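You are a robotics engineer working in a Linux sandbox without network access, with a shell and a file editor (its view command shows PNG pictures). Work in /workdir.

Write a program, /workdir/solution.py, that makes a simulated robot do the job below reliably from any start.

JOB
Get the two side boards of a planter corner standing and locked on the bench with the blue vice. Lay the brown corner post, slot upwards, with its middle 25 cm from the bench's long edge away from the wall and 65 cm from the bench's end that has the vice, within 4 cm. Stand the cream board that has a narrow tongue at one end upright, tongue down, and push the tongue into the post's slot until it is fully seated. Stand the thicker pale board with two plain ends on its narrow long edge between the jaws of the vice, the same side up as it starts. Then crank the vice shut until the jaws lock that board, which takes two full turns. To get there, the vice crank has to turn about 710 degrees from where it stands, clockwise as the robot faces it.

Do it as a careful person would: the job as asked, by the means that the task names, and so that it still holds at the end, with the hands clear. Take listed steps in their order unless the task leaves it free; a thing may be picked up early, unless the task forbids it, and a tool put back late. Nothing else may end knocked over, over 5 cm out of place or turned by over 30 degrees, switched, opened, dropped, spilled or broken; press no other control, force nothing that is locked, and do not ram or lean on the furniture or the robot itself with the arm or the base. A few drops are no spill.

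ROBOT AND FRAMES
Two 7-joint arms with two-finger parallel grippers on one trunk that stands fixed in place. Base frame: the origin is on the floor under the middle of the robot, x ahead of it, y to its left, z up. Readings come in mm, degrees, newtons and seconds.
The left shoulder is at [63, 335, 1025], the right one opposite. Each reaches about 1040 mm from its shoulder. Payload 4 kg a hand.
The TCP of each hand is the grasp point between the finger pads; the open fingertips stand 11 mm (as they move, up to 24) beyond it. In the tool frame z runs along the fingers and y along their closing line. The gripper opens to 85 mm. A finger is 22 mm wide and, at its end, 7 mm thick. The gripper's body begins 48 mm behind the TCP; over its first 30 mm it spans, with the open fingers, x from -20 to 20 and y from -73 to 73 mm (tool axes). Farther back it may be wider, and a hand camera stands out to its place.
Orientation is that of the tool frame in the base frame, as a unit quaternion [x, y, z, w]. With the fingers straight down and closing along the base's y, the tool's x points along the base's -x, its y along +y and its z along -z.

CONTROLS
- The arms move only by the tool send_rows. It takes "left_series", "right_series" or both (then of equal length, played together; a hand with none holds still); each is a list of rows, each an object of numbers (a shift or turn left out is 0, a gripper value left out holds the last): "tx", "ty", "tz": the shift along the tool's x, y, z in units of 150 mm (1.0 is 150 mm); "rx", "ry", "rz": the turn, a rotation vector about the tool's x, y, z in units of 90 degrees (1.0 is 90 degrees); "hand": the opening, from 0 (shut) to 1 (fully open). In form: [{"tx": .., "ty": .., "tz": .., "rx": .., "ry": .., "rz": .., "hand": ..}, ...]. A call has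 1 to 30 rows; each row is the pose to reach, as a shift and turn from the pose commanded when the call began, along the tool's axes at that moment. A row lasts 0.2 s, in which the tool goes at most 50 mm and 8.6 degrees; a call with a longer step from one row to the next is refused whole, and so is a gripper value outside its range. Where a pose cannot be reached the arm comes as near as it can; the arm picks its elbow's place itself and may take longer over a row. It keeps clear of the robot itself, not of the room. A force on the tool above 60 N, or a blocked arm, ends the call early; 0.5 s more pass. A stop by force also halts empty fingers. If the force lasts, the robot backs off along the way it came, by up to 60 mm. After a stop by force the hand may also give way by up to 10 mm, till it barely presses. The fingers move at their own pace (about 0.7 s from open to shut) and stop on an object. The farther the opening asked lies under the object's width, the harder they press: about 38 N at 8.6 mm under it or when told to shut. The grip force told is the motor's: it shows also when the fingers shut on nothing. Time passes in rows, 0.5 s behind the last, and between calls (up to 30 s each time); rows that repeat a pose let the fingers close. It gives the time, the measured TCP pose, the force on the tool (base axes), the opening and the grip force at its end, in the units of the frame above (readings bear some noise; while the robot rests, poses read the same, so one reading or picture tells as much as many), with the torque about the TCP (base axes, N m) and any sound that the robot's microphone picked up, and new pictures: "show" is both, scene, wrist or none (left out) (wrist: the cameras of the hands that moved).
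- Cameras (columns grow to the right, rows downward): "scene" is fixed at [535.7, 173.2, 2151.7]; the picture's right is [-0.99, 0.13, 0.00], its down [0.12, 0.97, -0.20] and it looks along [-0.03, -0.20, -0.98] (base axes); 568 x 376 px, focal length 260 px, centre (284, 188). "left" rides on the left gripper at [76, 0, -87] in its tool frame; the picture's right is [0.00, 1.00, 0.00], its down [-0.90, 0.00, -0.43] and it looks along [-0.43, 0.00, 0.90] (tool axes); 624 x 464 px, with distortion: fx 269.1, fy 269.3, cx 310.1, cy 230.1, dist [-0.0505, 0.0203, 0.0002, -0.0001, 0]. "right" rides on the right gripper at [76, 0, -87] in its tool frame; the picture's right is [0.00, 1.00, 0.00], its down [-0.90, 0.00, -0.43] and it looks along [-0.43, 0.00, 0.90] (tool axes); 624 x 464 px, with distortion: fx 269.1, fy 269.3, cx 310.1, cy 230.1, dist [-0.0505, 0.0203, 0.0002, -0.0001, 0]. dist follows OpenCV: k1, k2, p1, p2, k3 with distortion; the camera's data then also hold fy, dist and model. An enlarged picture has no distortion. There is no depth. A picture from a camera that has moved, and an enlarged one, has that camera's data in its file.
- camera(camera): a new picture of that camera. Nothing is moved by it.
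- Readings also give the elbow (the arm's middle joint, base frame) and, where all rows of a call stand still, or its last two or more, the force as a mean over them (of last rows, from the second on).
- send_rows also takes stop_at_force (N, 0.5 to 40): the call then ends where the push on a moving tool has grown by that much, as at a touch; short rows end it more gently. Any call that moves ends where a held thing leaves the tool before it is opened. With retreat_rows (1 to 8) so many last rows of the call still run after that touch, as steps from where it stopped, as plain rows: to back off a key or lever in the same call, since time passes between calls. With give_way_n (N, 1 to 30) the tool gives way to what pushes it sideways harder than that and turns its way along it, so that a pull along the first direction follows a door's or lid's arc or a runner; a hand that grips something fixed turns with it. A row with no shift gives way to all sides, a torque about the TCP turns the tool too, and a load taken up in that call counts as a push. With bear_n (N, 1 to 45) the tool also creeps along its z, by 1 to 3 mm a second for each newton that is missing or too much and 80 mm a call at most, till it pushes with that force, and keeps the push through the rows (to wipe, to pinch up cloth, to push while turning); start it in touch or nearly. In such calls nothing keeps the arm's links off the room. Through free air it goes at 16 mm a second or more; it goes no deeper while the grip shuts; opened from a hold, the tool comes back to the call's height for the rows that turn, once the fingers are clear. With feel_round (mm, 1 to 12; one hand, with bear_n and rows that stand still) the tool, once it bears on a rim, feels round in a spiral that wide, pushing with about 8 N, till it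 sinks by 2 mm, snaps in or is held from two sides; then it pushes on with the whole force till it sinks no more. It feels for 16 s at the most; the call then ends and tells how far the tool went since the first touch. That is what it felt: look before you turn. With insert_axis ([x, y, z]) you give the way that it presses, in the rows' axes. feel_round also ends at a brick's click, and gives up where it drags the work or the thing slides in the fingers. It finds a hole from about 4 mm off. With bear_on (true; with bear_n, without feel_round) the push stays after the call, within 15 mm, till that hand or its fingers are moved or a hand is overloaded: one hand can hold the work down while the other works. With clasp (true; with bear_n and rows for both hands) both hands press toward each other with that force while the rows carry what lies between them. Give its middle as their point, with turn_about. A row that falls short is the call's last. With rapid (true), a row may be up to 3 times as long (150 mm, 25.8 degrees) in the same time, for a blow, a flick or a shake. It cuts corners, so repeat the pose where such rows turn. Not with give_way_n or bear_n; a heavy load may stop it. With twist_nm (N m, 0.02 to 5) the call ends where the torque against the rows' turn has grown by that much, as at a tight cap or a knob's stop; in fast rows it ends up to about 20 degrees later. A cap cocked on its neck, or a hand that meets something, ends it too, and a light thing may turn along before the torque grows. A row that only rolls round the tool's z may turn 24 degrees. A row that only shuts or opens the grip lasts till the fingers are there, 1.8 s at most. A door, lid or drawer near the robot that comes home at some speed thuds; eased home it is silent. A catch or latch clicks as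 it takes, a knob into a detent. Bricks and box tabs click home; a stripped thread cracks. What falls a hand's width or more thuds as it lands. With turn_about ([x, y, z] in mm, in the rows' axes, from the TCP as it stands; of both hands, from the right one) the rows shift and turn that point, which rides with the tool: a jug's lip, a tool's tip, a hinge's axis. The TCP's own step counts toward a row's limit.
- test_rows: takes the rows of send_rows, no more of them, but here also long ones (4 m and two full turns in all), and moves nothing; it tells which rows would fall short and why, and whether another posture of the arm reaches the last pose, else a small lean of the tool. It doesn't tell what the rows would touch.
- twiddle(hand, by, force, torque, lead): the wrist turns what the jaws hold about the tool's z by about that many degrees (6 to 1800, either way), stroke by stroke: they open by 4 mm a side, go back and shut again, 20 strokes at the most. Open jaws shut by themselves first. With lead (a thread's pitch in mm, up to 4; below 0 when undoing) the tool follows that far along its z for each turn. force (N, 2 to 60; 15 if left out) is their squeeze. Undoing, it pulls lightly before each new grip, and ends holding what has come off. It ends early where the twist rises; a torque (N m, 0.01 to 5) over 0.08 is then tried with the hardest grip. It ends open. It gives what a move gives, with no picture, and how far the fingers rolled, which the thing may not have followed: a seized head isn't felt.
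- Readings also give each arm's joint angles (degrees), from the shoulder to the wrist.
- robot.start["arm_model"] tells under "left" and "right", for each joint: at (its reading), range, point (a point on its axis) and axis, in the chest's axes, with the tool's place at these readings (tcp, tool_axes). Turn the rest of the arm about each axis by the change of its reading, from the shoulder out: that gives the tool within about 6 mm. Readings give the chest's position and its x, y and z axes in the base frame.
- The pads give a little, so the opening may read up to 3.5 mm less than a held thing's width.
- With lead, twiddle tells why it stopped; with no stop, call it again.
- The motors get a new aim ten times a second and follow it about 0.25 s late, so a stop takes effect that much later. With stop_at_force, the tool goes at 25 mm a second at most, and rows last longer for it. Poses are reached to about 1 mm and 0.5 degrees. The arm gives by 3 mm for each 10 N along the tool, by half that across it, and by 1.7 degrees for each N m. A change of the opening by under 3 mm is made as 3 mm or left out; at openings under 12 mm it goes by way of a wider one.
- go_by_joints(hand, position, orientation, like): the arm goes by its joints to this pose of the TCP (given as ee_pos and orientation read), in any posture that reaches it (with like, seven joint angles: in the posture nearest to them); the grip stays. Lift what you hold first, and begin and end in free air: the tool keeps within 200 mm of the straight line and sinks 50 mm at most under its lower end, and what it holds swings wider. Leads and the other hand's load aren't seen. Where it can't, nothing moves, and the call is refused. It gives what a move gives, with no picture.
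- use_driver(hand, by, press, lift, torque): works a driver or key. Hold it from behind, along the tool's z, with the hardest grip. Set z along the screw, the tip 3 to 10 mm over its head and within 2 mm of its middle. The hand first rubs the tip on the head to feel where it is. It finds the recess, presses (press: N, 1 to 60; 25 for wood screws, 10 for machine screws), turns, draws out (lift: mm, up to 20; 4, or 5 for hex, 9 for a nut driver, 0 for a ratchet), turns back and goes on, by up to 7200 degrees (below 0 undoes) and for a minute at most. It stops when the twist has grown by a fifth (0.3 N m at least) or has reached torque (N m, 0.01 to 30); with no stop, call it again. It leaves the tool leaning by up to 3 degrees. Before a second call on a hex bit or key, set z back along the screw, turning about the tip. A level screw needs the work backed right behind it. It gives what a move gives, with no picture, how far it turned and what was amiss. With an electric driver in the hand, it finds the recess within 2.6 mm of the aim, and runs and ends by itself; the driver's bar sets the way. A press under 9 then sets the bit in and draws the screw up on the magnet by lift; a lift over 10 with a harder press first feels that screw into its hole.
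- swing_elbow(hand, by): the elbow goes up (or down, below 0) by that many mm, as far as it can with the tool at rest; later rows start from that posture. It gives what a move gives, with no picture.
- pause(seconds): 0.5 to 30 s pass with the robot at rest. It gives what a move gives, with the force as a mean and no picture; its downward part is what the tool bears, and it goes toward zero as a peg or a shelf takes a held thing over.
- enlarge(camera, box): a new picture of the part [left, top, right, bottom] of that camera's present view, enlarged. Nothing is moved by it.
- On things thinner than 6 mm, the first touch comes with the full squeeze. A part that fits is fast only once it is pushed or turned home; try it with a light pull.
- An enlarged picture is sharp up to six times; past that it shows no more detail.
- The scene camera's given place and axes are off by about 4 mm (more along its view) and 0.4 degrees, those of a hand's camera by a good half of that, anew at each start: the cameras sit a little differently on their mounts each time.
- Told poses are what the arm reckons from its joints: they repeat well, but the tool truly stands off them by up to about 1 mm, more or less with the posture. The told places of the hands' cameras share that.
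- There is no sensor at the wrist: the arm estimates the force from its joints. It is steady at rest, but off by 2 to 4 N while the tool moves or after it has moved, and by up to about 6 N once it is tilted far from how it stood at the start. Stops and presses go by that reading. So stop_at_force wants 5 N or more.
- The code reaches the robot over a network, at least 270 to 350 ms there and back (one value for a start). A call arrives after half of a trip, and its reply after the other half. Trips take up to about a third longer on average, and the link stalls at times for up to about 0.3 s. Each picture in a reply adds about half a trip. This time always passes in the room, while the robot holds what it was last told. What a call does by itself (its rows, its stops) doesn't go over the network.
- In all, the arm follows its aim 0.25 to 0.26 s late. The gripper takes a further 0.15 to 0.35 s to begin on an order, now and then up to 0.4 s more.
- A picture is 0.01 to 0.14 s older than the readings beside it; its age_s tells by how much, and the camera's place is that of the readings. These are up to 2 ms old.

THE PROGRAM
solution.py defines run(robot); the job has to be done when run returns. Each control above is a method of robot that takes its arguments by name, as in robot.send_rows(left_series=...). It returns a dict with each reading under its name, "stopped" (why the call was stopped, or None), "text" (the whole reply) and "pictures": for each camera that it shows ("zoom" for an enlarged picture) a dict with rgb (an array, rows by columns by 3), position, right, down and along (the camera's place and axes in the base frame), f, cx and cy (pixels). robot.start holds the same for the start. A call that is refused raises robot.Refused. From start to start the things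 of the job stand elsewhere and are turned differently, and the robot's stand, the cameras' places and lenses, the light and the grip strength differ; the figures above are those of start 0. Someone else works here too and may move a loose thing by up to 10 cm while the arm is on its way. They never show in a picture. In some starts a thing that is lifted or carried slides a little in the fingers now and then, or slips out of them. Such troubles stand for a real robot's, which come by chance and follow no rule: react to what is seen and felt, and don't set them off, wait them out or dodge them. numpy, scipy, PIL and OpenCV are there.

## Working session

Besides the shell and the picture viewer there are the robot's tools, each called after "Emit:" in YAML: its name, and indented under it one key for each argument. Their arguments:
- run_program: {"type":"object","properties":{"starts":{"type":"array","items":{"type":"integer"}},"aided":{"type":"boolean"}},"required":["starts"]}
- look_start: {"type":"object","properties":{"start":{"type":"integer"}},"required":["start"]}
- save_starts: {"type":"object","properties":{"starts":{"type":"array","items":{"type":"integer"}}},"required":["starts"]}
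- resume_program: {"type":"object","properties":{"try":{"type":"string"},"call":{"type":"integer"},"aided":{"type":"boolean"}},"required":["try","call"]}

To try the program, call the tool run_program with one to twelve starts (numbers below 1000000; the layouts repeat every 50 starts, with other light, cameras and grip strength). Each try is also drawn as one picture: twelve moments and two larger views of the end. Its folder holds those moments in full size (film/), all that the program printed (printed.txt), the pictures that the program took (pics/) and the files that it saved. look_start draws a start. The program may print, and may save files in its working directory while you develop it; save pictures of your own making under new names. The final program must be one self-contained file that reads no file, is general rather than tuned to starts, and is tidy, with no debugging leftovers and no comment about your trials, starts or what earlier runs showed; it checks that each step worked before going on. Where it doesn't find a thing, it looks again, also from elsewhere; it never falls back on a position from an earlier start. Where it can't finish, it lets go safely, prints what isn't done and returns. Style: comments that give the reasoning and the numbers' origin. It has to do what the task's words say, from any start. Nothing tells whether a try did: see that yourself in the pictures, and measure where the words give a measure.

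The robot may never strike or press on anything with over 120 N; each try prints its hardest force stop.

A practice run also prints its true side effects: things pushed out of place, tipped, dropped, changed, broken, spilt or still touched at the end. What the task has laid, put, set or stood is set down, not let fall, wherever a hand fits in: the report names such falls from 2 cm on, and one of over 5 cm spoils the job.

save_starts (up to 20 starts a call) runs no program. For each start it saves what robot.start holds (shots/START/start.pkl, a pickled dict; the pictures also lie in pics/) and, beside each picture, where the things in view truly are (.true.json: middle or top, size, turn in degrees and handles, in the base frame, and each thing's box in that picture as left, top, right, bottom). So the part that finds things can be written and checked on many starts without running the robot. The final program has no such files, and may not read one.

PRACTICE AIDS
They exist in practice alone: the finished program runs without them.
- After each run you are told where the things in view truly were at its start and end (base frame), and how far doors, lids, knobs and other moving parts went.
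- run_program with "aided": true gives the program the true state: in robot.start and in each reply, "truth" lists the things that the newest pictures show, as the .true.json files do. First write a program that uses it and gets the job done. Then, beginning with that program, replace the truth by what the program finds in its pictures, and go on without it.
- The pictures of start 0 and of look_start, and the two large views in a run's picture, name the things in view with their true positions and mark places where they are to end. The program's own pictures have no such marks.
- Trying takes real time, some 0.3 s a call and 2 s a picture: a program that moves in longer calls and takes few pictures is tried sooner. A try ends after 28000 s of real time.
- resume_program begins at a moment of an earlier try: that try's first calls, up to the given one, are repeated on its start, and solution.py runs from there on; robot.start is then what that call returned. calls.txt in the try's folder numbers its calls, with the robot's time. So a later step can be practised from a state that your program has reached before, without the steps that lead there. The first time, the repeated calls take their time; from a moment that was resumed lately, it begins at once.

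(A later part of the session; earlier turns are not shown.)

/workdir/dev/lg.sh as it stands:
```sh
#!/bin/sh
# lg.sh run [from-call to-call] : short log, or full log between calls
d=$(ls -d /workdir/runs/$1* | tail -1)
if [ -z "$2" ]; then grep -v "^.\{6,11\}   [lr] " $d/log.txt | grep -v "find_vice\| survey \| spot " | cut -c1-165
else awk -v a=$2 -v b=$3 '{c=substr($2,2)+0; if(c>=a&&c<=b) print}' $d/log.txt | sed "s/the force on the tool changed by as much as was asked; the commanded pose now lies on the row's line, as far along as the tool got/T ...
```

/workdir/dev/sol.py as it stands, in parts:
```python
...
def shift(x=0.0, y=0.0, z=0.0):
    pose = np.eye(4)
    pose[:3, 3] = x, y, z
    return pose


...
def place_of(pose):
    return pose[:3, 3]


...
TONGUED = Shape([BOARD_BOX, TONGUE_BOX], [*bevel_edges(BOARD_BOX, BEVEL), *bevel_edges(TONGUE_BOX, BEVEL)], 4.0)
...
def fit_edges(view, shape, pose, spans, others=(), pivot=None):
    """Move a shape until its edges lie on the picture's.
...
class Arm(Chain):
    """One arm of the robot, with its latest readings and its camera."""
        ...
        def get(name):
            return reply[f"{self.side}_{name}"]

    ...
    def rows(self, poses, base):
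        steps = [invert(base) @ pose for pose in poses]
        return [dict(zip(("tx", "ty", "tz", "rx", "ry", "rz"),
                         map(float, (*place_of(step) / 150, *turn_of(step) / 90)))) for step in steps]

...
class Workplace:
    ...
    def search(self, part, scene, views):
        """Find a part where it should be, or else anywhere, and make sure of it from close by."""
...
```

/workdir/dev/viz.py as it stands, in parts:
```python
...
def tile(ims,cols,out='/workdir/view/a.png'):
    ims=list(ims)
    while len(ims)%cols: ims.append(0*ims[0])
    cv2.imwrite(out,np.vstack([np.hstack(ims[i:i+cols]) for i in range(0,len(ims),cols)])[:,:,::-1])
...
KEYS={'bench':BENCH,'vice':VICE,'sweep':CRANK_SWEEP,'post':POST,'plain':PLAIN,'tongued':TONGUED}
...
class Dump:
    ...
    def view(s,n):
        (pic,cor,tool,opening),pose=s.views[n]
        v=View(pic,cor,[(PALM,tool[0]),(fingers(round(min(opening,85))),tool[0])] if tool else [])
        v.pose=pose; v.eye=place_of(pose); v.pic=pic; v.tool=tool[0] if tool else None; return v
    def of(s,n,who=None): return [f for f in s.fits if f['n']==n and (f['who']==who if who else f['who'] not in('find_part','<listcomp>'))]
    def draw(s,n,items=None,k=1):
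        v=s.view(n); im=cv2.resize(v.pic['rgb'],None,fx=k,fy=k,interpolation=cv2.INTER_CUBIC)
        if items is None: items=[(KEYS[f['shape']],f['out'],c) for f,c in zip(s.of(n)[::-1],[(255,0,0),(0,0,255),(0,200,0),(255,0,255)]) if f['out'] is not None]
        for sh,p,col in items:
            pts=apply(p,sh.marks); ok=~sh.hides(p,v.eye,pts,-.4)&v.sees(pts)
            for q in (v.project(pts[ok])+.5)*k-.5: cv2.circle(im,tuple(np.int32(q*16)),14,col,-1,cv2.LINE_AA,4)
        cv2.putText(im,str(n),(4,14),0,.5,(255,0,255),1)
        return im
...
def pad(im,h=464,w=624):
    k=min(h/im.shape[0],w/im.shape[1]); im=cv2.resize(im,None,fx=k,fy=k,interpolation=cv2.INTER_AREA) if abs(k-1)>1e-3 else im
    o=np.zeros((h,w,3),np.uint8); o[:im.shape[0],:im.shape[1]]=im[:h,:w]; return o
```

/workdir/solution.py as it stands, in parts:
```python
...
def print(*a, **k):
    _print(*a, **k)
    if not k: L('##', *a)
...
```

View /workdir/view/a.png

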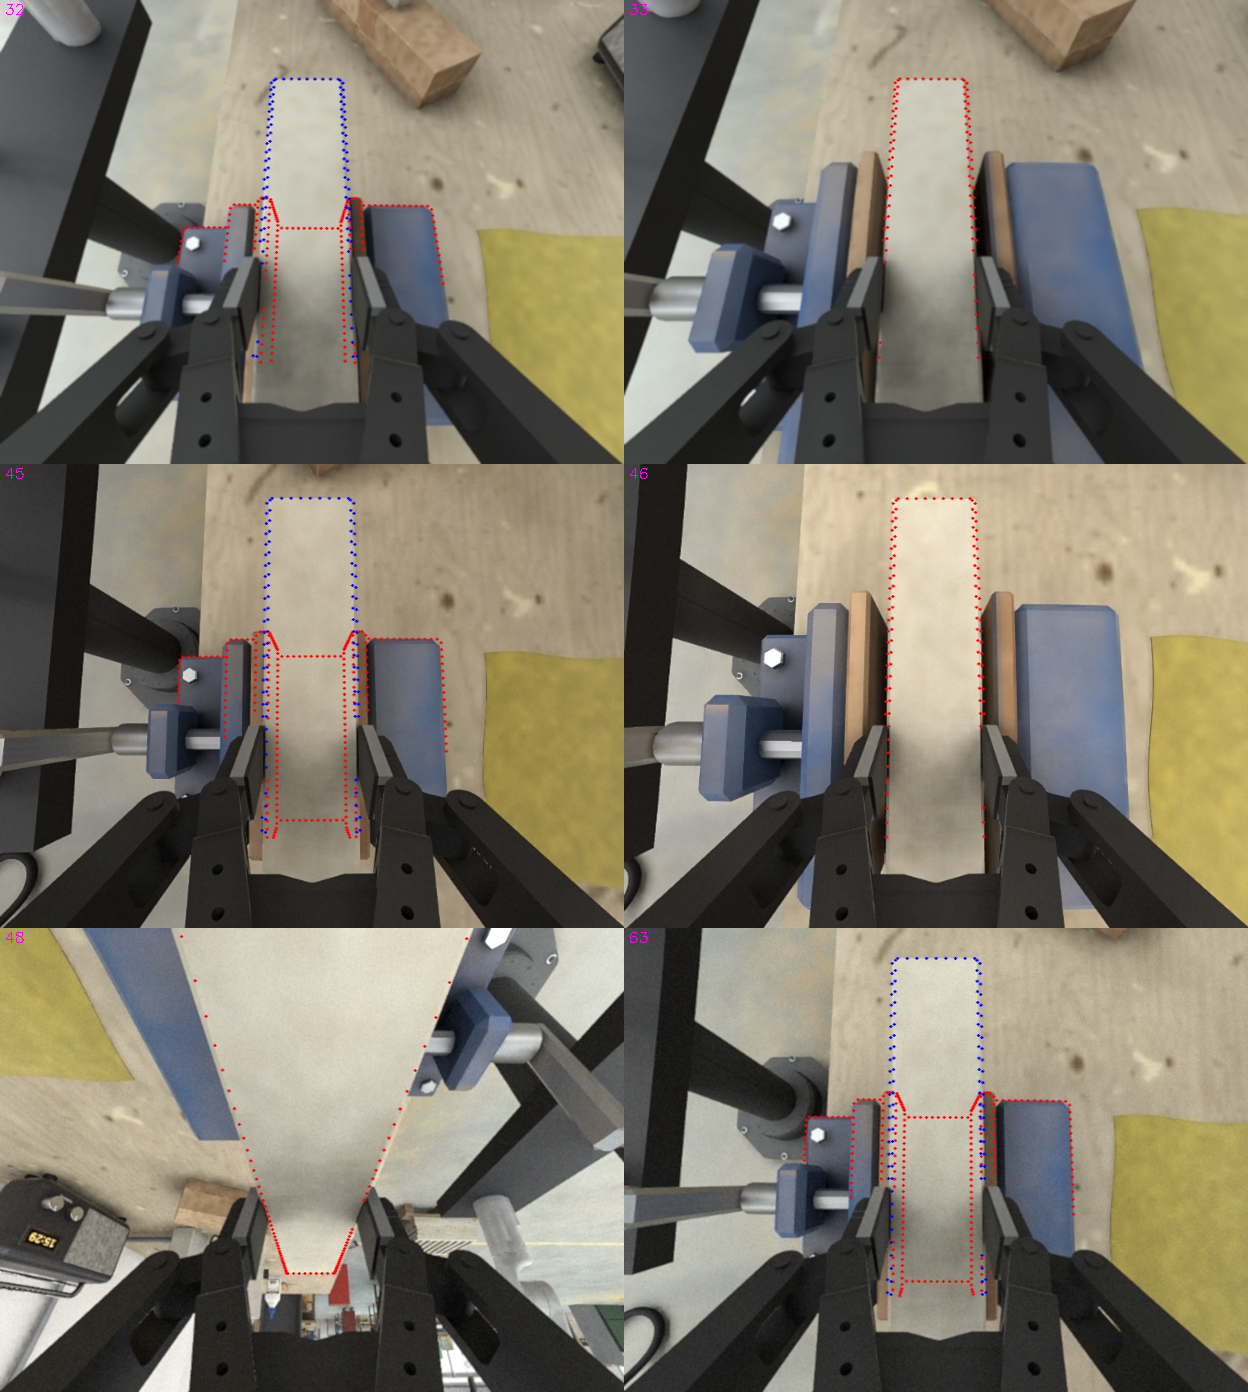

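```bash
cd /workdir; sh dev/lg.sh 018_start6 | grep -n "toSL1.0" | head -2;  sh dev/lg.sh 018_start6 | grep -A16 -m1 "toSL1.0"; sh dev/lg.sh 018_start7 72 92
```

```text
21:  381 c138 PLAN toSL1.0 t35 x-15 h30 0s
91:  837 c348 PLAN toSL1.0 t35 x-15 h30 1s
  381 c138 PLAN toSL1.0 t35 x-15 h30 0s
  402 c142 fit 26 track tongued sup 0.76 ends 0.80 by [ 2.4 -1.4  0. ] [0.  0.  0.1] err [1.6 0.4 0. ] yaw 0.3 tilt 0/0.0
  407 c146 fit 27 track tongued sup 0.75 ends 0.77 by [-0.  -0.1  0. ] [ 0.  0. -0.] err [1.7 0.3 0. ] yaw 0.3 tilt 0/0.0
  414 c149 fit 28 take tongued sup 0.81 ends 0.77 by [0.4 0.1 0. ] [0. 0. 0.] err [1.8 0.7 0. ] yaw 0.3 tilt 0/0.0
  420 c152 fit 29 see_held tongued sup 0.60 ends 0.59 by [0.1 0.  0.2] [-0. -0. -0.] err [ 1.9 -0.6 -0.8] yaw 5.2 tilt 90/89.8
  424 c155 fit 30 see_held tongued sup 0.69 ends 0.79 by [-0.7 -0.  -0.2] [ 0.  -0.7  0. ] err [ 2.1 -1.3  0.1] yaw -50.8 tilt 90/89.6
  424 c155 fit 30 see_base slot sup 0.84 ends 0.87 by [ 1.6 -2.6  0. ] [ 0.   0.  -0.2] err [ 2.5 -0.6  0.5] yaw -0.2 tilt 0/0.0
  433 c159 fit 31 see_held tongued sup 0.52 ends 0.00 by [0.2 0.  1.4] [-0. -1.  0.] err [ 2.7 -1.2 -8.8] yaw -40.3 tilt 90/89.6
  436 c162 fit 32 see_held tongued sup 0.65 ends 0.68 by [-9.2 -0.   0.2] [ 0.   0.1 -0. ] err [ 2.4 -0.4  0. ] yaw -21.9 tilt 90/90.0
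  436 c162 fit 32 see_base slot sup 0.90 ends 0.97 by [0.1 1.1 0. ] [ 0.   0.  -0.2] err [ 2.  -0.6  0.5] yaw -0.4 tilt 0/0.0
  445 c166 fit 33 see_held tongued sup 0.58 ends 0.00 by [ 0.1 -0.   1.7] [-0.  -0.6  0. ] err [ 2.5 -1.5 -9.2] yaw -1.4 tilt 90/89.0
  449 c169 fit 34 see_held tongued sup 0.66 ends 0.79 by [-9.1 -0.   0.1] [ 0.   0.3 -0. ] err [ 1.6 -0.8 -0.1] yaw -10.5 tilt 89/89.6
  449 c169 fit 34 see_base slot sup 0.88 ends 0.96 by [-0.1 -0.2  0. ] [0. 0. 0.] err [ 2.1 -0.8  0.5] yaw -0.4 tilt 0/0.0
  458 c173 fit 35 see_held tongued sup 0.69 ends 0.00 by [ 0.1 -0.   1.9] [-0.  -0.4  0. ] err [ 2.2 -0.4 -8. ] yaw -84.5 tilt 90/89.0
  474 c180 ## Trying again: the tongued board does not go down into its place.
  498 c189 PLAN toSL0.9 t35 x-15 h30 1s
  517 c193 fit 39 track tongued sup 0.74 ends 0.77 by [ 2.3 -1.   0. ] [0.  0.  0.2] err [2.1 0.4 0. ] yaw -0.4 tilt 0/0.0
  216 c72   l 2   [ 700.2  163.9 1073.7] F [ 1.3 -3.1  0.3] w 55.9 37.0 HELD ten [ 7  1 20] z1057 t92 
  219 c73   l 8 feel  [ 700.1  165.  1037.8] F [ 2.1 -4.4  0. ] w 55.9 37.6 HELD ten [ 6  1 20] z1022 t92 
  219 c74 fit 18 see_held tongued sup 0.82 ends 0.90 by [0.2 0.  0.4] [-0.   1.1  0. ] err [-0.5 -3.1  0.7] yaw -4.7 tilt 92/88.6
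  219 c74 fit 18 see_base slot sup 0.93 ends 0.95 by [-0.8 -0.7  0. ] [ 0.   0.  -0.2] err [-0.8 -2.5  0.5] yaw -0.0 tilt 0/0.0
  221 c75   l 1 feel  [ 699.4  163.4 1037.9] F [ 1.1 -3.6 -0.2] w 55.9 37.3 HELD ten [ 6  1 21] z1021 t91 
  221 c76 fit 19 see_held tongued sup 0.80 ends 0.86 by [-0.1 -0.  -0.1] [-0.  -0.2 -0. ] err [-0.5 -2.4  1.3] yaw 9.0 tilt 91/89.8
  221 c76 fit 19 see_base slot sup 0.94 ends 0.88 by [-0.3  0.2  0. ] [0. 0. 0.] err [-1.1 -2.5  0.5] yaw 0.0 tilt 0/0.0
  223 c77   l 13 feel  [ 699.9  163.8 1027.8] F [ 0.5 -2.7 -0.7] w 55.9 37.5 HELD ten [ 7  1 20] z1011 t91 stopped in row 5 (left hand): TOUCH
  223 c78 fit 20 see_held tongued sup 0.77 ends 0.76 by [-0.1 -0.   0.6] [-0.   1.1  0. ] err [-0.1 -2.7  0.7] yaw 2.0 tilt 91/89.2
  225 c79   l 2   [ 699.6  162.8 1038.2] F [ 0.7 -2.5 -0.3] w 55.9 37.3 HELD ten [ 6  1 20] z1022 t91 
  226 c80   l 1 feel  [ 699.8  162.9 1037.9] F [ 1.2 -1.9 -0.6] w 55.9 37.3 HELD ten [ 6  1 20] z1021 t90 
  226 c81 fit 21 see_held tongued sup 0.82 ends 0.84 by [ 0.   0.  -0.6] [-0.  -1.2 -0. ] err [-0.5 -2.9  1.2] yaw -86.0 tilt 90/88.8
  226 c81 fit 21 see_base slot sup 0.93 ends 0.88 by [0.1 0.1 0. ] [ 0.   0.  -0.1] err [-1.1 -2.3  0.5] yaw -0.1 tilt 0/0.0
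  229 c82   l 13 feel  [ 699.6  163.8 1027.6] F [ 0.2 -2.3 -0.7] w 55.9 37.4 HELD ten [ 7  1 20] z1011 t91 stopped in row 5 (left hand): TOUCH
  229 c83 fit 22 see_held tongued sup 0.76 ends 0.74 by [-0.1  0.   0.7] [0.  1.2 0. ] err [-0.6 -2.5  1.2] yaw -10.4 tilt 91/89.1
  231 c84   l 2   [ 699.8  163.4 1038.2] F [ 1.2 -2.8 -0.4] w 55.9 37.2 HELD ten [ 6  1 20] z1022 t91 
  232 c85   l 1 feel  [ 699.9  162.4 1038. ] F [ 1.2 -2.2 -0.3] w 55.9 36.9 HELD ten [ 7  1 20] z1021 t90 
  232 c86 fit 23 see_held tongued sup 0.81 ends 0.83 by [ 0.   0.  -0.7] [-0.  -1.3 -0. ] err [-0.  -3.3  1.3] yaw -37.8 tilt 90/88.7
  232 c86 fit 23 see_base slot sup 0.93 ends 0.88 by [-0.  -0.2  0. ] [ 0.  0. -0.] err [-1.  -2.5  0.5] yaw -0.1 tilt 0/0.0
  235 c87   l 13 feel  [ 699.2  164.1 1027.6] F [ 0.  -2.9 -0.4] w 55.9 37.7 HELD ten [ 6  1 20] z1011 t91 stopped in row 5 (left hand): TOUCH
  235 c88 fit 24 see_held tongued sup 0.76 ends 0.74 by [-0.   0.   0.7] [ 0.   1.3 -0. ] err [-0.7 -2.3  1.8] yaw -16.3 tilt 91/88.9
  237 c89   l 2   [ 700.   164.2 1038. ] F [ 0.7 -2.7 -0.1] w 55.9 37.2 HELD ten [ 6  1 20] z1022 t91 
  242 c90   l 19   [504.6 585.2 909.7] F [-0.3  0.  -0.1] w 55.9 37.3 HELD ten [ 6 -1 21] z896 t0 
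  243 c91   l 1   [504.8 583.8 908.9] F [ 0.8  0.2 -1.3] w 55.9 37.0 HELD ten [ 6 -1 21] z895 t0 
  245 c92   l 9 feel  [506.1 584.5 879.2] F [-0.1  0.7  0.3] w 55.9 37.1 HELD ten [ 6 -2 22] z865 t0 stopped in row 9 (left hand): TOUCH
```

```bash
cd /workdir; grep -B4 "the held thing left" runs/018_start5/log.txt | grep -v "##" | cut -c1-175; echo; grep -B4 "fell short" runs/018_start4/log.txt runs/018_start6/log.txt -h | cut -c1-150
```

```text
   78 c21   r 10 {'stop_at_force': 10}  [ 626.2 -128.2  953.9] F [3.2 0.3 0.1] w 85.0 0.2  
   78 c22 fit 7 track post sup 0.91 ends 0.95 by [0.1 0.4 0. ] [ 0.   0.  -0.1] err [-0.8 -0.3  0.5] yaw 0.4 tilt 0/0.0
   83 c23   r 15 {'stop_at_force': 10}  [ 658.8 -119.5  898.7] F [ 0.9 -0.8  0.2] w 85.0 0.1  
   85 c24   r 1  {'hand': 0.0} [ 658.  -119.2  898.9] F [ 2.8 -1.7  1. ] w 80.0 36.4 HELD mor [-8  0 15] z882 t0 
   87 c25   r 7   [ 658.7 -120.6  970.7] F [ 1.6 -1.2  1. ] w 69.4 0.0 HELD mor [-44  -5  77] z882 t0 stopped in row 6 (right hand): the held thing left the tool; the commande
--
  188 c62   l 14 {'stop_at_force': 10}  [694.8 336.  876.4] F [ 0.9 -0.7  1.1] w 74.5 0.1  
  190 c63   l 1  {'hand': 0.0} [694.8 336.  876.9] F [ 0.9 -1.3  1.8] w 56.2 36.8 HELD ten [ 0  0 12] z865 t0 
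  192 c64   l 2   [695.  336.9 905.4] F [ 0.7 -1.2 -1.9] w 56.2 36.3 HELD ten [ 0  0 11] z894 t0 
  196 c65   l 15   [651.  335.9 907.4] F [ 0.9 -0.9 -0.5] w 55.8 0.0  
  196 c66   l 1   [650.5 335.4 906.1] F [ 0.7 -0.7 -0.1] w 10.1 1.7 HELD ten [-2 -6 41] z865 t0 stopped in row 1 (left hand): the held thing left the tool; the commanded pose 

  347 c139   l 2   [ 362.8 -221.5 1019.5] F [-5.9 13.3 10.5] w 23.7 32.5 HELD doo [-175  -12  176] z935 t0 
  350 c140   l 1  {'hand': 1.0} [ 363.3 -221.5 1019. ] F [-1.9 -1.4  1.2] w 85.1 0.0  
  352 c141   l 6   [ 314.7 -227.4 1109.7] F [-1.1 -2.6  0. ] w 85.1 0.0  
  353 c142   l 1   [ 313.7 -232.2 1101. ] F [-1.4 -2.5  0. ] w 85.1 0.0  
  353 c142 ## Trying again: the left hand was stopped (it fell short).
--
  100 c30   r 9 {'stop_at_force': 10}  [ 776.3 -238.4  915.8] F [-1.9 -2.8  3.2] w 45.2 27.9 HELD doo [-8  0 30] z885 t0 
  104 c31   r 15   [ 869.3 -194.3  948.1] F [-1.2 -0.8 -5.7] w 45.2 27.9 HELD doo [-8  0 30] z923 t35 
  106 c32   r 5   [ 884.9 -194.8  949.1] F [ 0.7 -2.8 -4.4] w 45.2 28.1 HELD doo [-8  0 31] z920 t22 
  108 c33   r 4   [ 858.9 -192.   933.6] F [-0.9 -1.5 -5.8] w 45.2 27.9 HELD doo [-8  0 31] z911 t43 
  108 c33 ## Trying again: the right hand was stopped (it fell short).
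--
  177 c60   r 9 {'stop_at_force': 10}  [ 769.1 -188.4  916.4] F [-3.8 -2.6  3.8] w 44.8 27.4 HELD doo [-8  0 31] z885 t0 
  180 c61   r 12   [ 862.5 -186.4  946. ] F [-1.8 -2.2 -5.1] w 44.8 27.2 HELD doo [-7  0 32] z920 t35 
  183 c62   r 5   [ 879.7 -188.4  949.3] F [-0.9 -0.3 -4.7] w 44.8 27.7 HELD doo [-6  0 31] z920 t21 
  185 c63   r 3   [ 855.  -186.9  935.6] F [ 0.  -2.6 -3.5] w 44.8 27.2 HELD doo [-7  0 31] z912 t42 
  185 c63 ## Trying again: the right hand was stopped (it fell short).
```

```bash
cd /workdir; sh dev/lg.sh 018_start6 154 162; sh dev/lg.sh 018_start7 118 128 | grep -v fit; for r in 018_start2 018_start3 018_start4 018_start5; do grep -B1 "stop_at_force': 22" runs/$r/log.txt | sed "s/the force on the tool.*/TOUCH/" | cut -c1-170; done
```

```text
  424 c154   l 8 feel  [ 646.    13.2 1038.3] F [-0.9  1.8 -2.6] w 56.0 27.6 HELD ten [ 6  0 20] z1022 t90 
  424 c155 fit 30 see_held tongued sup 0.69 ends 0.79 by [-0.7 -0.  -0.2] [ 0.  -0.7  0. ] err [ 2.1 -1.3  0.1] yaw -50.8 tilt 90/89.6
  424 c155 fit 30 see_base slot sup 0.84 ends 0.87 by [ 1.6 -2.6  0. ] [ 0.   0.  -0.2] err [ 2.5 -0.6  0.5] yaw -0.2 tilt 0/0.0
  428 c156   l 13 feel  [648.2  12.4 991.8] F [-1.3  0.6  1.3] w 56.0 27.5 HELD ten [ 6 -1 19] z976 t90 stopped in row 13 (left hand): TOUCH
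  432 c157   l 13 {'stop_at_force': 22}  [648.4  11.3 982.9] F [-1.9  1.1 20.1] w 56.0 28.0 HELD ten [ 0 -1 13] z976 t90 
  433 c158   l 1   [648.4  11.3 982.6] F [ 0.7 -1.3  0.3] w 56.0 27.5 HELD ten [-1 -1 13] z976 t90 
  433 c159 fit 31 see_held tongued sup 0.52 ends 0.00 by [0.2 0.  1.4] [-0. -1.  0.] err [ 2.7 -1.2 -8.8] yaw -40.3 tilt 90/89.6
  435 c160   l 7   [ 647.6   11.4 1037.5] F [-0.3  0.4 -1. ] w 56.0 27.8 HELD ten [-1  0 13] z1031 t90 
  436 c161   l 1 feel  [ 649.2   11.4 1037.3] F [-0.7  0.7 -1.1] w 56.0 27.7 HELD ten [-1 -1 13] z1031 t90 
  436 c162 fit 32 see_held tongued sup 0.65 ends 0.68 by [-9.2 -0.   0.2] [ 0.   0.1 -0. ] err [ 2.4 -0.4  0. ] yaw -21.9 tilt 90/90.0
  436 c162 fit 32 see_base slot sup 0.90 ends 0.97 by [0.1 1.1 0. ] [ 0.   0.  -0.2] err [ 2.  -0.6  0.5] yaw -0.4 tilt 0/0.0
  313 c119   l 2   [ 702.5  162.3 1075.3] F [-0.4 -1.5 -0.1] w 55.9 37.4 HELD ten [ 4  1 21] z1058 t90 
  316 c120   l 8 feel  [ 701.7  163.  1039.6] F [ 0.9 -2.2 -0.7] w 55.9 36.8 HELD ten [ 4  1 21] z1022 t90 
  318 c122   l 13 feel  [ 702.4  163.4 1030.8] F [ 0.5 -2.4  1.5] w 55.9 37.5 HELD ten [ 4  1 20] z1014 t91 stopped in row 5 (left hand): TOUCH
  320 c124   l 1   [ 702.2  163.5 1037.9] F [-0.4 -2.7 -0.5] w 55.9 38.1 HELD ten [ 4  1 20] z1021 t91 
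  321 c125   l 1 feel  [ 702.2  163.4 1039.1] F [ 1.5 -2.1 -0.6] w 55.9 37.3 HELD ten [ 4  1 20] z1022 t91 
  323 c127   l 1 feel  [ 700.2  161.8 1038.6] F [ 0.7 -1.7 -0.3] w 55.9 37.4 HELD ten [ 4  1 20] z1022 t91 
  301 c104   l 13 {'stop_at_force': 10}  [ 692.5  143.4 1008.3] F [-2.8 -2.8 -2. ] w 56.1 39.9 HELD ten [ 4  0 20] z994 t91 stopped in row 9 (left hand): TOUCH
  306 c105   l 22 {'stop_at_force': 22}  [693.1 143.9 990.2] F [-0.7 -1.2  2.1] w 56.1 40.4 HELD ten [ 4  0 20] z976 t90 stopped in row 19 (left hand): TOUCH
  474 c156   r 13 {'stop_at_force': 10}  [744.1  82.  989.3] F [-1.1  0.3  3.2] w 55.9 31.8 HELD ten [ 4  0 24] z976 t90 stopped in row 13 (right hand): TOUCH
  477 c157   r 13 {'stop_at_force': 22}  [744.9  83.5 988.8] F [-0.2  0.6  2.9] w 55.9 31.8 HELD ten [ 4  0 24] z976 t90 stopped in row 13 (right hand): TOUCH
  205 c73   l 13 {'stop_at_force': 10}  [691.1 195.4 991.9] F [-2.2 -0.3  2.2] w 56.0 33.2 HELD ten [ 5  0 21] z976 t90 stopped in row 13 (left hand): TOUCH
  208 c74   l 12 {'stop_at_force': 22}  [692.  195.7 991.8] F [-0.5 -2.1  0.7] w 56.0 32.2 HELD ten [ 5  0 20] z976 t90 stopped in row 10 (left hand): TOUCH
  260 c91   l 13 {'stop_at_force': 10}  [649.8 111.9 991. ] F [-1.2 -2.7 -1. ] w 56.2 36.7 HELD ten [ 5  0 19] z976 t90 stopped in row 13 (left hand): TOUCH
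  263 c92   l 13 {'stop_at_force': 22}  [649.3 112.4 990.7] F [-1.8 -2.9 -0.5] w 56.2 36.4 HELD ten [ 5  0 20] z976 t90 stopped in row 9 (left hand): TOUCH
```

```bash
cd /workdir; cat > dev/e8.py <<'E'

np.set_printoptions(suppress=True, precision=1)
def run(robot):
    def pose_of(r):
        T=shift(*r['left_ee_pos']); T[:3,:3]=Rotation.from_quat(r['left_orientation']).as_matrix(); return T
    r=robot.start
    for k in range(14):
        T=pose_of(r)
        r=robot.send_rows(left_series=Arm.rows(None,[shift(z=-1.5)@T,shift(z=-3)@T],T))
        t=[t for t in r['truth'] if t['name']=='tenoned rail'][0]; p=[t for t in r['truth'] if t['name']=='mortised post'][0]
        print(r['left_ee_pos'],'F',r['left_ft_force'],'M',r['left_ft_torque'],t['centre'],t.get('tilt'),p['centre'],p['yaw'],r['stopped'])
        if r['left_ft_force'][2]>26: break
    print(r['text'])
E
cat dev/sol.py dev/e8.py > solution.py; cd dev; cat > t19.py <<'E'
from viz import *
ims=[]
for run,ns in (('018_start6',[31,33,35]),('018_start4',None),('018_start5',None),('018_start2',None),('018_start3',None)):
    d=Dump(run)
    if ns is None: ns=[f['n'] for f in d.fits if f['who']=='see_held' and f['shape']=='tongued' and f['truth']['tenoned rail']['centre'][2]<980]
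    for n in ns:
        f=d.of(n,'see_held')[0]; v=d.view(n); others=[(KEYS[k],shift(z=-4)@p) for k,p in f['others']]
        out=[]
        for dz in (-6,0,6):
            g=fit_edges(v,TONGUED,shift(z=dz)@f['pose'],f['spans'],others,f['pivot']); out.append('%s s%.2f e%.2f'%(place_of(g.pose)-f['truth']['tenoned rail']['centre'],g.support,g.ends))
        print(run,n,*out); ims.append(pad(d.draw(n,[(TONGUED,g.pose,(255,0,0))]),348,468))
tile(ims[2:],3)
E
python3 t19.py
```

```text
018_start6 31 [  2.7  -1.1 -14.8] s0.52 e0.00 [ 2.7 -1.2 -8.8] s0.51 e0.00 [ 2.6 -1.   0.8] s0.58 e0.60
018_start6 33 [  2.5  -1.5 -15.2] s0.60 e0.00 [ 2.5 -1.5 -9.2] s0.57 e0.00 [ 2.6 -1.7  1.2] s0.62 e0.61
018_start6 35 [  2.2  -0.4 -14. ] s0.65 e0.00 [ 2.3 -0.4 -8.1] s0.63 e0.00 [ 2.4 -0.7  1.8] s0.58 e0.52
018_start4 19 [ 0.5  0.4 -8. ] s0.83 e0.00 [0.6 0.5 0.2] s0.83 e0.74 [0.6 0.4 0.3] s0.83 e0.74
018_start5 23 [ 0.4 -0.1 -6.8] s0.74 e0.00 [ 0.5 -0.5 -0.9] s0.68 e0.73 [ 0.8 -1.3 -2.2] s0.55 e0.80
018_start2 23 [-0.1  0.3 -6. ] s0.57 e0.00 [-8.9 -4.7  1. ] s0.62 e0.93 [-0.3  0.2  0.2] s0.61 e0.73
018_start3 40 [-0.3 -1.3 -8. ] s0.59 e0.00 [-0.3 -1.2 -1.5] s0.69 e0.86 [-0.3 -1.3 -0.1] s0.62 e0.65
```

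Emit:
resume_program:
  try: "018_start7"
  call: 77
  aided: true

```text
start 7: the program ran to its end; ended at 242 s after 14 calls; force stops 0; side effects: work rail is still touched; picture: runs/019_start7/film.png
truly, at the start (base frame, mm): mortised post middle [500.0, 76.0, 882.0], turned -83.0 degrees; joinery bench top top [830.0, 500.0, 850.0], turned -90.0 degrees; tenoned rail middle [505.0, 601.0, 865.0], turned 88.0 degrees; mortise top [500.0, 76.0, 875.0], turned -83.0 degrees; door rail middle [703.0, 84.0, 885.0], turned -23.0 degrees; vice jaws top [586.0, -280.0, 900.0], turned -90.0 degrees; vice crank middle [399.0, -280.0, 974.0], turned to 0.0 degrees (shut 0.0, open 1800.0); vice jaw middle [536.0, -280.0, 930.0], slid to 0.0 (shut 0.0, open 50.0)
truly, at the end (base frame, mm): mortised post middle [708.0, 151.0, 882.0], turned -150.0 degrees; joinery bench top top [830.0, 500.0, 850.0], turned -90.0 degrees; tenoned rail middle [707.0, 152.0, 976.0], turned -49.0 degrees; mortise top [708.0, 151.0, 875.0], turned -150.0 degrees; door rail middle [747.0, -97.0, 885.0], turned -2.0 degrees; vice jaws top [586.0, -280.0, 900.0], turned -90.0 degrees; vice crank middle [399.0, -280.0, 974.0], turned to 0.0 degrees (shut 0.0, open 1800.0); wax warmer plug middle [878.0, 360.0, 980.0], turned -90.0 degrees; wax warmer cord middle [861.0, 429.0, 870.0]; radio volume knob middle [1045.0, 38.0, 906.0], turned to 0.0 degrees (shut 0.0, open 270.0); radio tuning knob middle [1049.0, -8.0, 906.0], turned to 0.0 degrees (shut 0.0, open 270.0); radio middle [1092.0, 95.0, 946.0], turned -85.0 degrees
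truly, parts that move: vice crank turns from 0 (shut) to 1800 (open) degrees: 0 at the start, 0 to 0 on the way, 0 at the end; vice jaw slides from 0 (shut) to 50 (open) mm: 0 at the start, 0 to 0 on the way, 0 at the end; radio volume knob turns from 0 (shut) to 270 (open) degrees: 0 at the start, 0 to 0 on the way, 0 at the end; radio tuning knob turns from 0 (shut) to 270 (open) degrees: 0 at the start, 0 to 0 on the way, 0 at the end; wax warmer switch turns from 0 (shut) to 90 (open) degrees: 0 at the start, 0 to 0 on the way, 0 at the end; disc drawer slides from 0 (shut) to 359 (open) mm: 0 at the start, 0 to 0 on the way, 0 at the end
, 1025.9] F [0.2, -2.6, 1.1] M [0.33, -0.1, 0.16] [707.0, 153.0, 1009.0] 91 [708.0, 152.0, 882.0] -150.0 None
[699.4, 163.5, 1022.5] F [0.5, -2.4, 0.2] M [0.26, -0.15, 0.09] [707.0, 153.0, 1006.0] 91 [708.0, 152.0, 882.0] -150.0 None
[699.6, 163.4, 1019.5] F [1.5, -2.2, 1.0] M [0.43, 0.02, 0.05] [707.0, 153.0, 1003.0] 91 [708.0, 152.0, 882.0] -150.0 None
[699.6, 163.1, 1016.4] F [0.6, -0.7, 0.0] M [0.39, -0.14, 0.09] [707.0, 152.0, 1000.0] 91 [708.0, 151.0, 882.0] -150.0 None
[699.7, 163.0, 1013.9] F [0.8, -1.5, -0.2] M [0.28, -0.18, 0.15] [707.0, 152.0, 998.0] 91 [708.0, 151.0, 882.0] -150.0 None
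[699.4, 163.0, 1011.1] F [2.0, -1.6, 0.6] M [0.36, -0.15, 0.17] [707.0, 152.0, 995.0] 91 [708.0, 151.0, 882.0] -150.0 None
[699.6, 163.1, 1008.4] F [1.9, -3.0, 0.3] M [0.37, -0.21, 0.29] [707.0, 152.0, 992.0] 91 [708.0, 151.0, 882.0] -150.0 None
[699.4, 163.0, 1006.1] F [2.2, -1.8, 0.6] M [0.11, -0.26, 0.14] [707.0, 152.0, 989.0] 91 [708.0, 151.0, 882.0] -150.0 None
[699.3, 162.9, 1004.0] F [1.7, -2.8, 3.5] M [0.2, -0.2, 0.3] [707.0, 152.0, 988.0] 91 [708.0, 151.0, 882.0] -150.0 None
[699.5, 162.8, 1001.6] F [1.2, -2.4, 4.3] M [0.21, -0.16, 0.32] [707.0, 152.0, 985.0] 91 [708.0, 151.0, 882.0] -150.0 None
[699.6, 162.7, 998.5] F [1.7, -2.5, 5.0] M [0.31, 0.06, 0.17] [707.0, 152.0, 982.0] 91 [708.0, 151.0, 882.0] -150.0 None
[699.5, 162.7, 996.0] F [1.3, -2.4, 5.8] M [0.33, -0.12, 0.2] [707.0, 152.0, 979.0] 91 [708.0, 151.0, 882.0] -150.0 None
[699.7, 162.7, 992.9] F [1.6, -3.1, 7.8] M [0.47, -0.02, 0.23] [707.0, 152.0, 976.0] 91 [708.0, 151.0, 882.0] -150.0 None
[699.8, 162.8, 992.8] F [1.1, -2.7, 11.0] M [0.46, 0.13, 0.25] [707.0, 152.0, 976.0] 91 [708.0, 151.0, 882.0] -150.0 None
time_s: 242.1
left_ee_pos: [699.8, 162.8, 992.8]
left_orientation: [0.442, 0.764, -0.236, 0.406]
left_ft_force: [1.1, -2.7, 11.0]
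left_ft_torque: [0.46, 0.13, 0.25]
left_gripper_width: 55.9
left_gripper_force: 37.4
left_joint angles: [-20.9, 41.5, -24.7, 87.3, -56.0, 41.4, -74.6]
left_elbow: [316.0, 434.1, 1342.1]
right_ee_pos: [57.8, -670.0, 1220.1]
right_orientation: [-0.707, 0.708, 0.001, -0.001]
right_ft_force: [-1.1, -0.9, -2.7]
right_ft_torque: [0.17, -0.16, 0.0]
right_gripper_width: 85.2
right_gripper_force: 0.1
right_joint angles: [-100.8, 5.6, -12.1, 68.7, 1.4, 105.8, -1.0]
right_elbow: [47.2, -368.0, 1444.0]
left joints allow a turn about the tool's z of: [340.0, -110.0]
chest position: [-0.4, 0.0, 1024.7]
chest axes: [[1.0, 0.0, 0.0002], [0.0, 1.0, 0.0], [-0.0002, 0.0, 1.0]]
```

View /workdir/view/a.png

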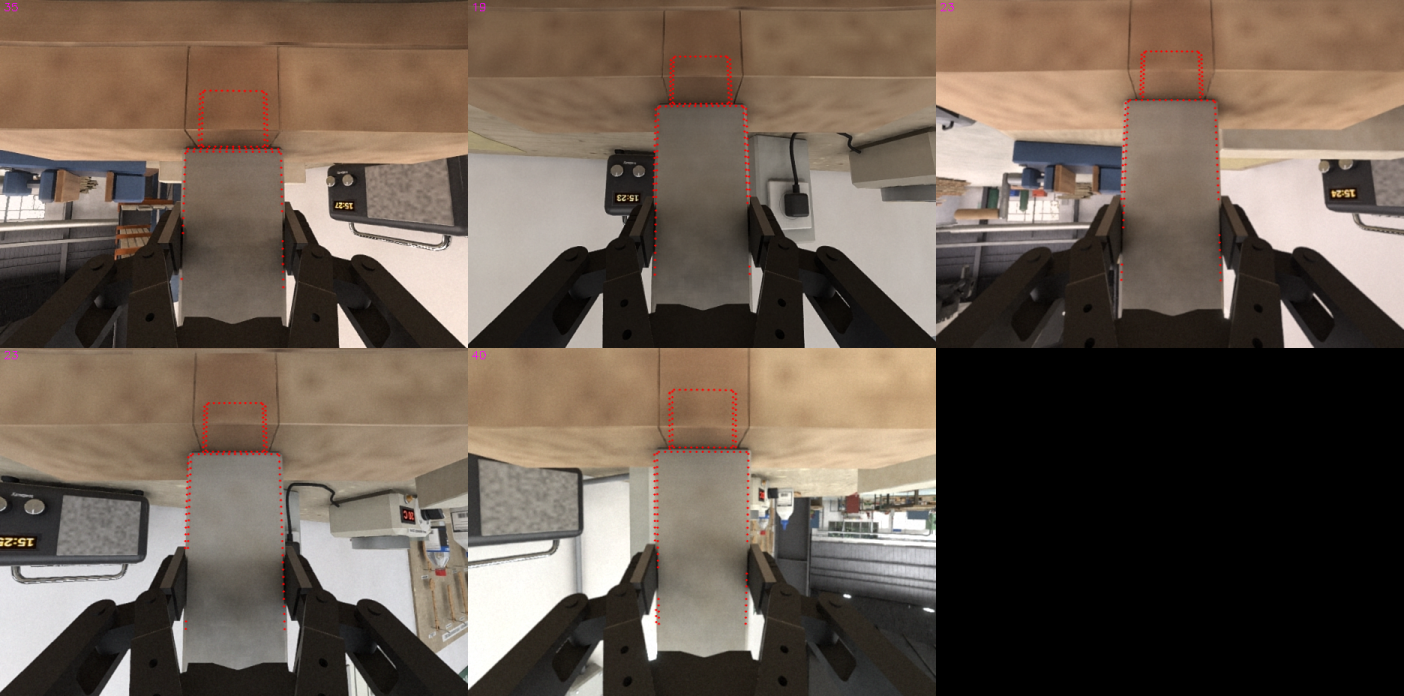

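```bash
cd /workdir; sh dev/lg.sh 018_start3 | grep -B3 "tongued board" | cut -c1-150; grep "^.* test " runs/018_start3/log.txt | cut -c1-330; sh dev/lg.sh 018_start2 | grep -B1 "tongued board is"; sh dev/lg.sh 018_start6 | grep -B2 "plain board is"
cat > dev/slides.py <<'E'
import re,sys,glob,numpy as np
for d in sorted(sum((glob.glob('/workdir/runs/'+a+'*') for a in sys.argv[1:]),[])):
    last=None; out=[]; carries=0
    for l in open(d+'/log.txt'):
        if not re.match(r'.{6,11}   [lr] ',l): continue
        m=re.search(r'HELD (\w+) \[([^\]]*)\] z(\d+)',l); c=l.split()[1]
        if 'held thing left' in l: out.append(c+':OUT'+(m.group(1)[0] if m else '')); last=None; continue
        if "'hand': 0.0" in l: carries+=1; last=None
        if not m: last=None; continue
        v=np.array(m.group(2).split(),float)
        if np.linalg.norm(v)>150: last=None; continue
        if last is not None and np.linalg.norm(v-last)>3.5 and 'TOUCH' not in l: out.append('%s:%s%d'%(c,m.group(1)[0],np.linalg.norm(v-last)))
        last=v
    print(d.split('/')[-1],carries,*out)
E
python3 dev/slides.py 016 018
```

```text
  174 c56 fit 12 track post sup 0.87 ends 0.62 by [-2.2  0.3  0. ] [ 0.  0. -0.] err [ 0.1 -2.2  0.5] yaw 0.2 tilt 0/0.0
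  184 c59 PLAN tobL5.8 t-15 x-66 drag h0 7s
  215 c63 fit 14 track tongued sup 0.79 ends 0.93 by [ 1.9 -0.2  0. ] [0. 0. 0.] err [-1.2 -0.2  0. ] yaw 0.3 tilt 0/0.0
  215 c63 ## Trying again: the left arm can't make that way with the tongued board.
  236 c70 PLAN tobL4.0 t-15 x2 h95 8s
  260 c74 fit 17 track tongued sup 0.82 ends 0.89 by [0.4 0.9 0. ] [0. 0. 0.] err [ 0.3 -1.1  0. ] yaw 0.4 tilt 0/0.0
  266 c78 fit 18 track tongued sup 0.19 ends 0.12 by [0.  0.2 0. ] [ 0.   0.  -0.6] err [-12.8 -60.2   0. ] yaw 2.8 tilt 0/0.0
  266 c78 ## Trying again: the tongued board is not where it was.
--
  469 c155 fit 39 see_base slot sup 0.84 ends 0.92 by [-0.2  0.1  0. ] [0. 0. 0.] err [-0.8 -3.4  0.5] yaw -0.4 tilt 0/0.0
  477 c158 fit 40 see_held tongued sup 0.57 ends 0.00 by [ 0.6 -0.   0.2] [-0.  -1.7  0. ] err [-0.3 -1.3 -2. ] yaw 5.0 tilt 90/89.5
  483 c162 fit 41 track tongued sup 0.51 ends 0.43 by [ 0.  -0.5 -2.4] [-0.5 -0.   0. ] err [ 1. -0.  0.] yaw 81.1 tilt 90/90.0
  483 c162 ## Trying again: the tongued board is not where it was.
  312 c110 fit 24 track tongued sup 0.50 ends 0.20 by [ 0.  -0.   0.9] [ 3.  0. -0.] err [-0.7 -0.8  0. ] yaw 70.3 tilt 90/90.0
  312 c110 ## Trying again: the tongued board is not where it was.
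  230 c78 fit 14 track plain sup 0.85 ends 0.85 by [-0.1 -0.3  0. ] [0.  0.  0.1] err [-1.2  0.3  0. ] yaw -0.2 tilt 0/0.0
  234 c82 fit 15 track plain sup 0.15 ends 0.12 by [0.3 0.  0. ] [0.  0.  0.3] err [ 37.8 -51.4   0. ] yaw 0.1 tilt 0/0.0
  234 c82 ## Trying again: the plain board is not where it was.
016_start1 4
016_start2 2 c26:d4
016_start4 9
016_start5 9 c64:t4 c86:t5 c156:t5 c168:OUTt c195:t5 c236:t5
016_start6 1 c24:d8
016_start7 10 c115:t3 c176:t3
018_start2 6 c27:d6 c180:d7 c185:OUTd
018_start3 14
018_start4 5
018_start5 6 c25:OUTm c66:OUTt c113:d4 c114:d4
018_start6 15 c26:d7 c56:d7 c103:d5 c157:t8 c164:t9 c171:t8 c208:t8 c217:t9 c226:t8 c263:t8 c272:t10 c316:t10 c325:t9 c367:t9 c376:t7 c383:t9 c420:t9 c467:t9 c476:t9 c487:t9 c524:t9 c531:t9 c540:t10 c579:t10 c586:t8 c630:t8 c639:t8 c648:t8 c685:t10
018_start7 16
```

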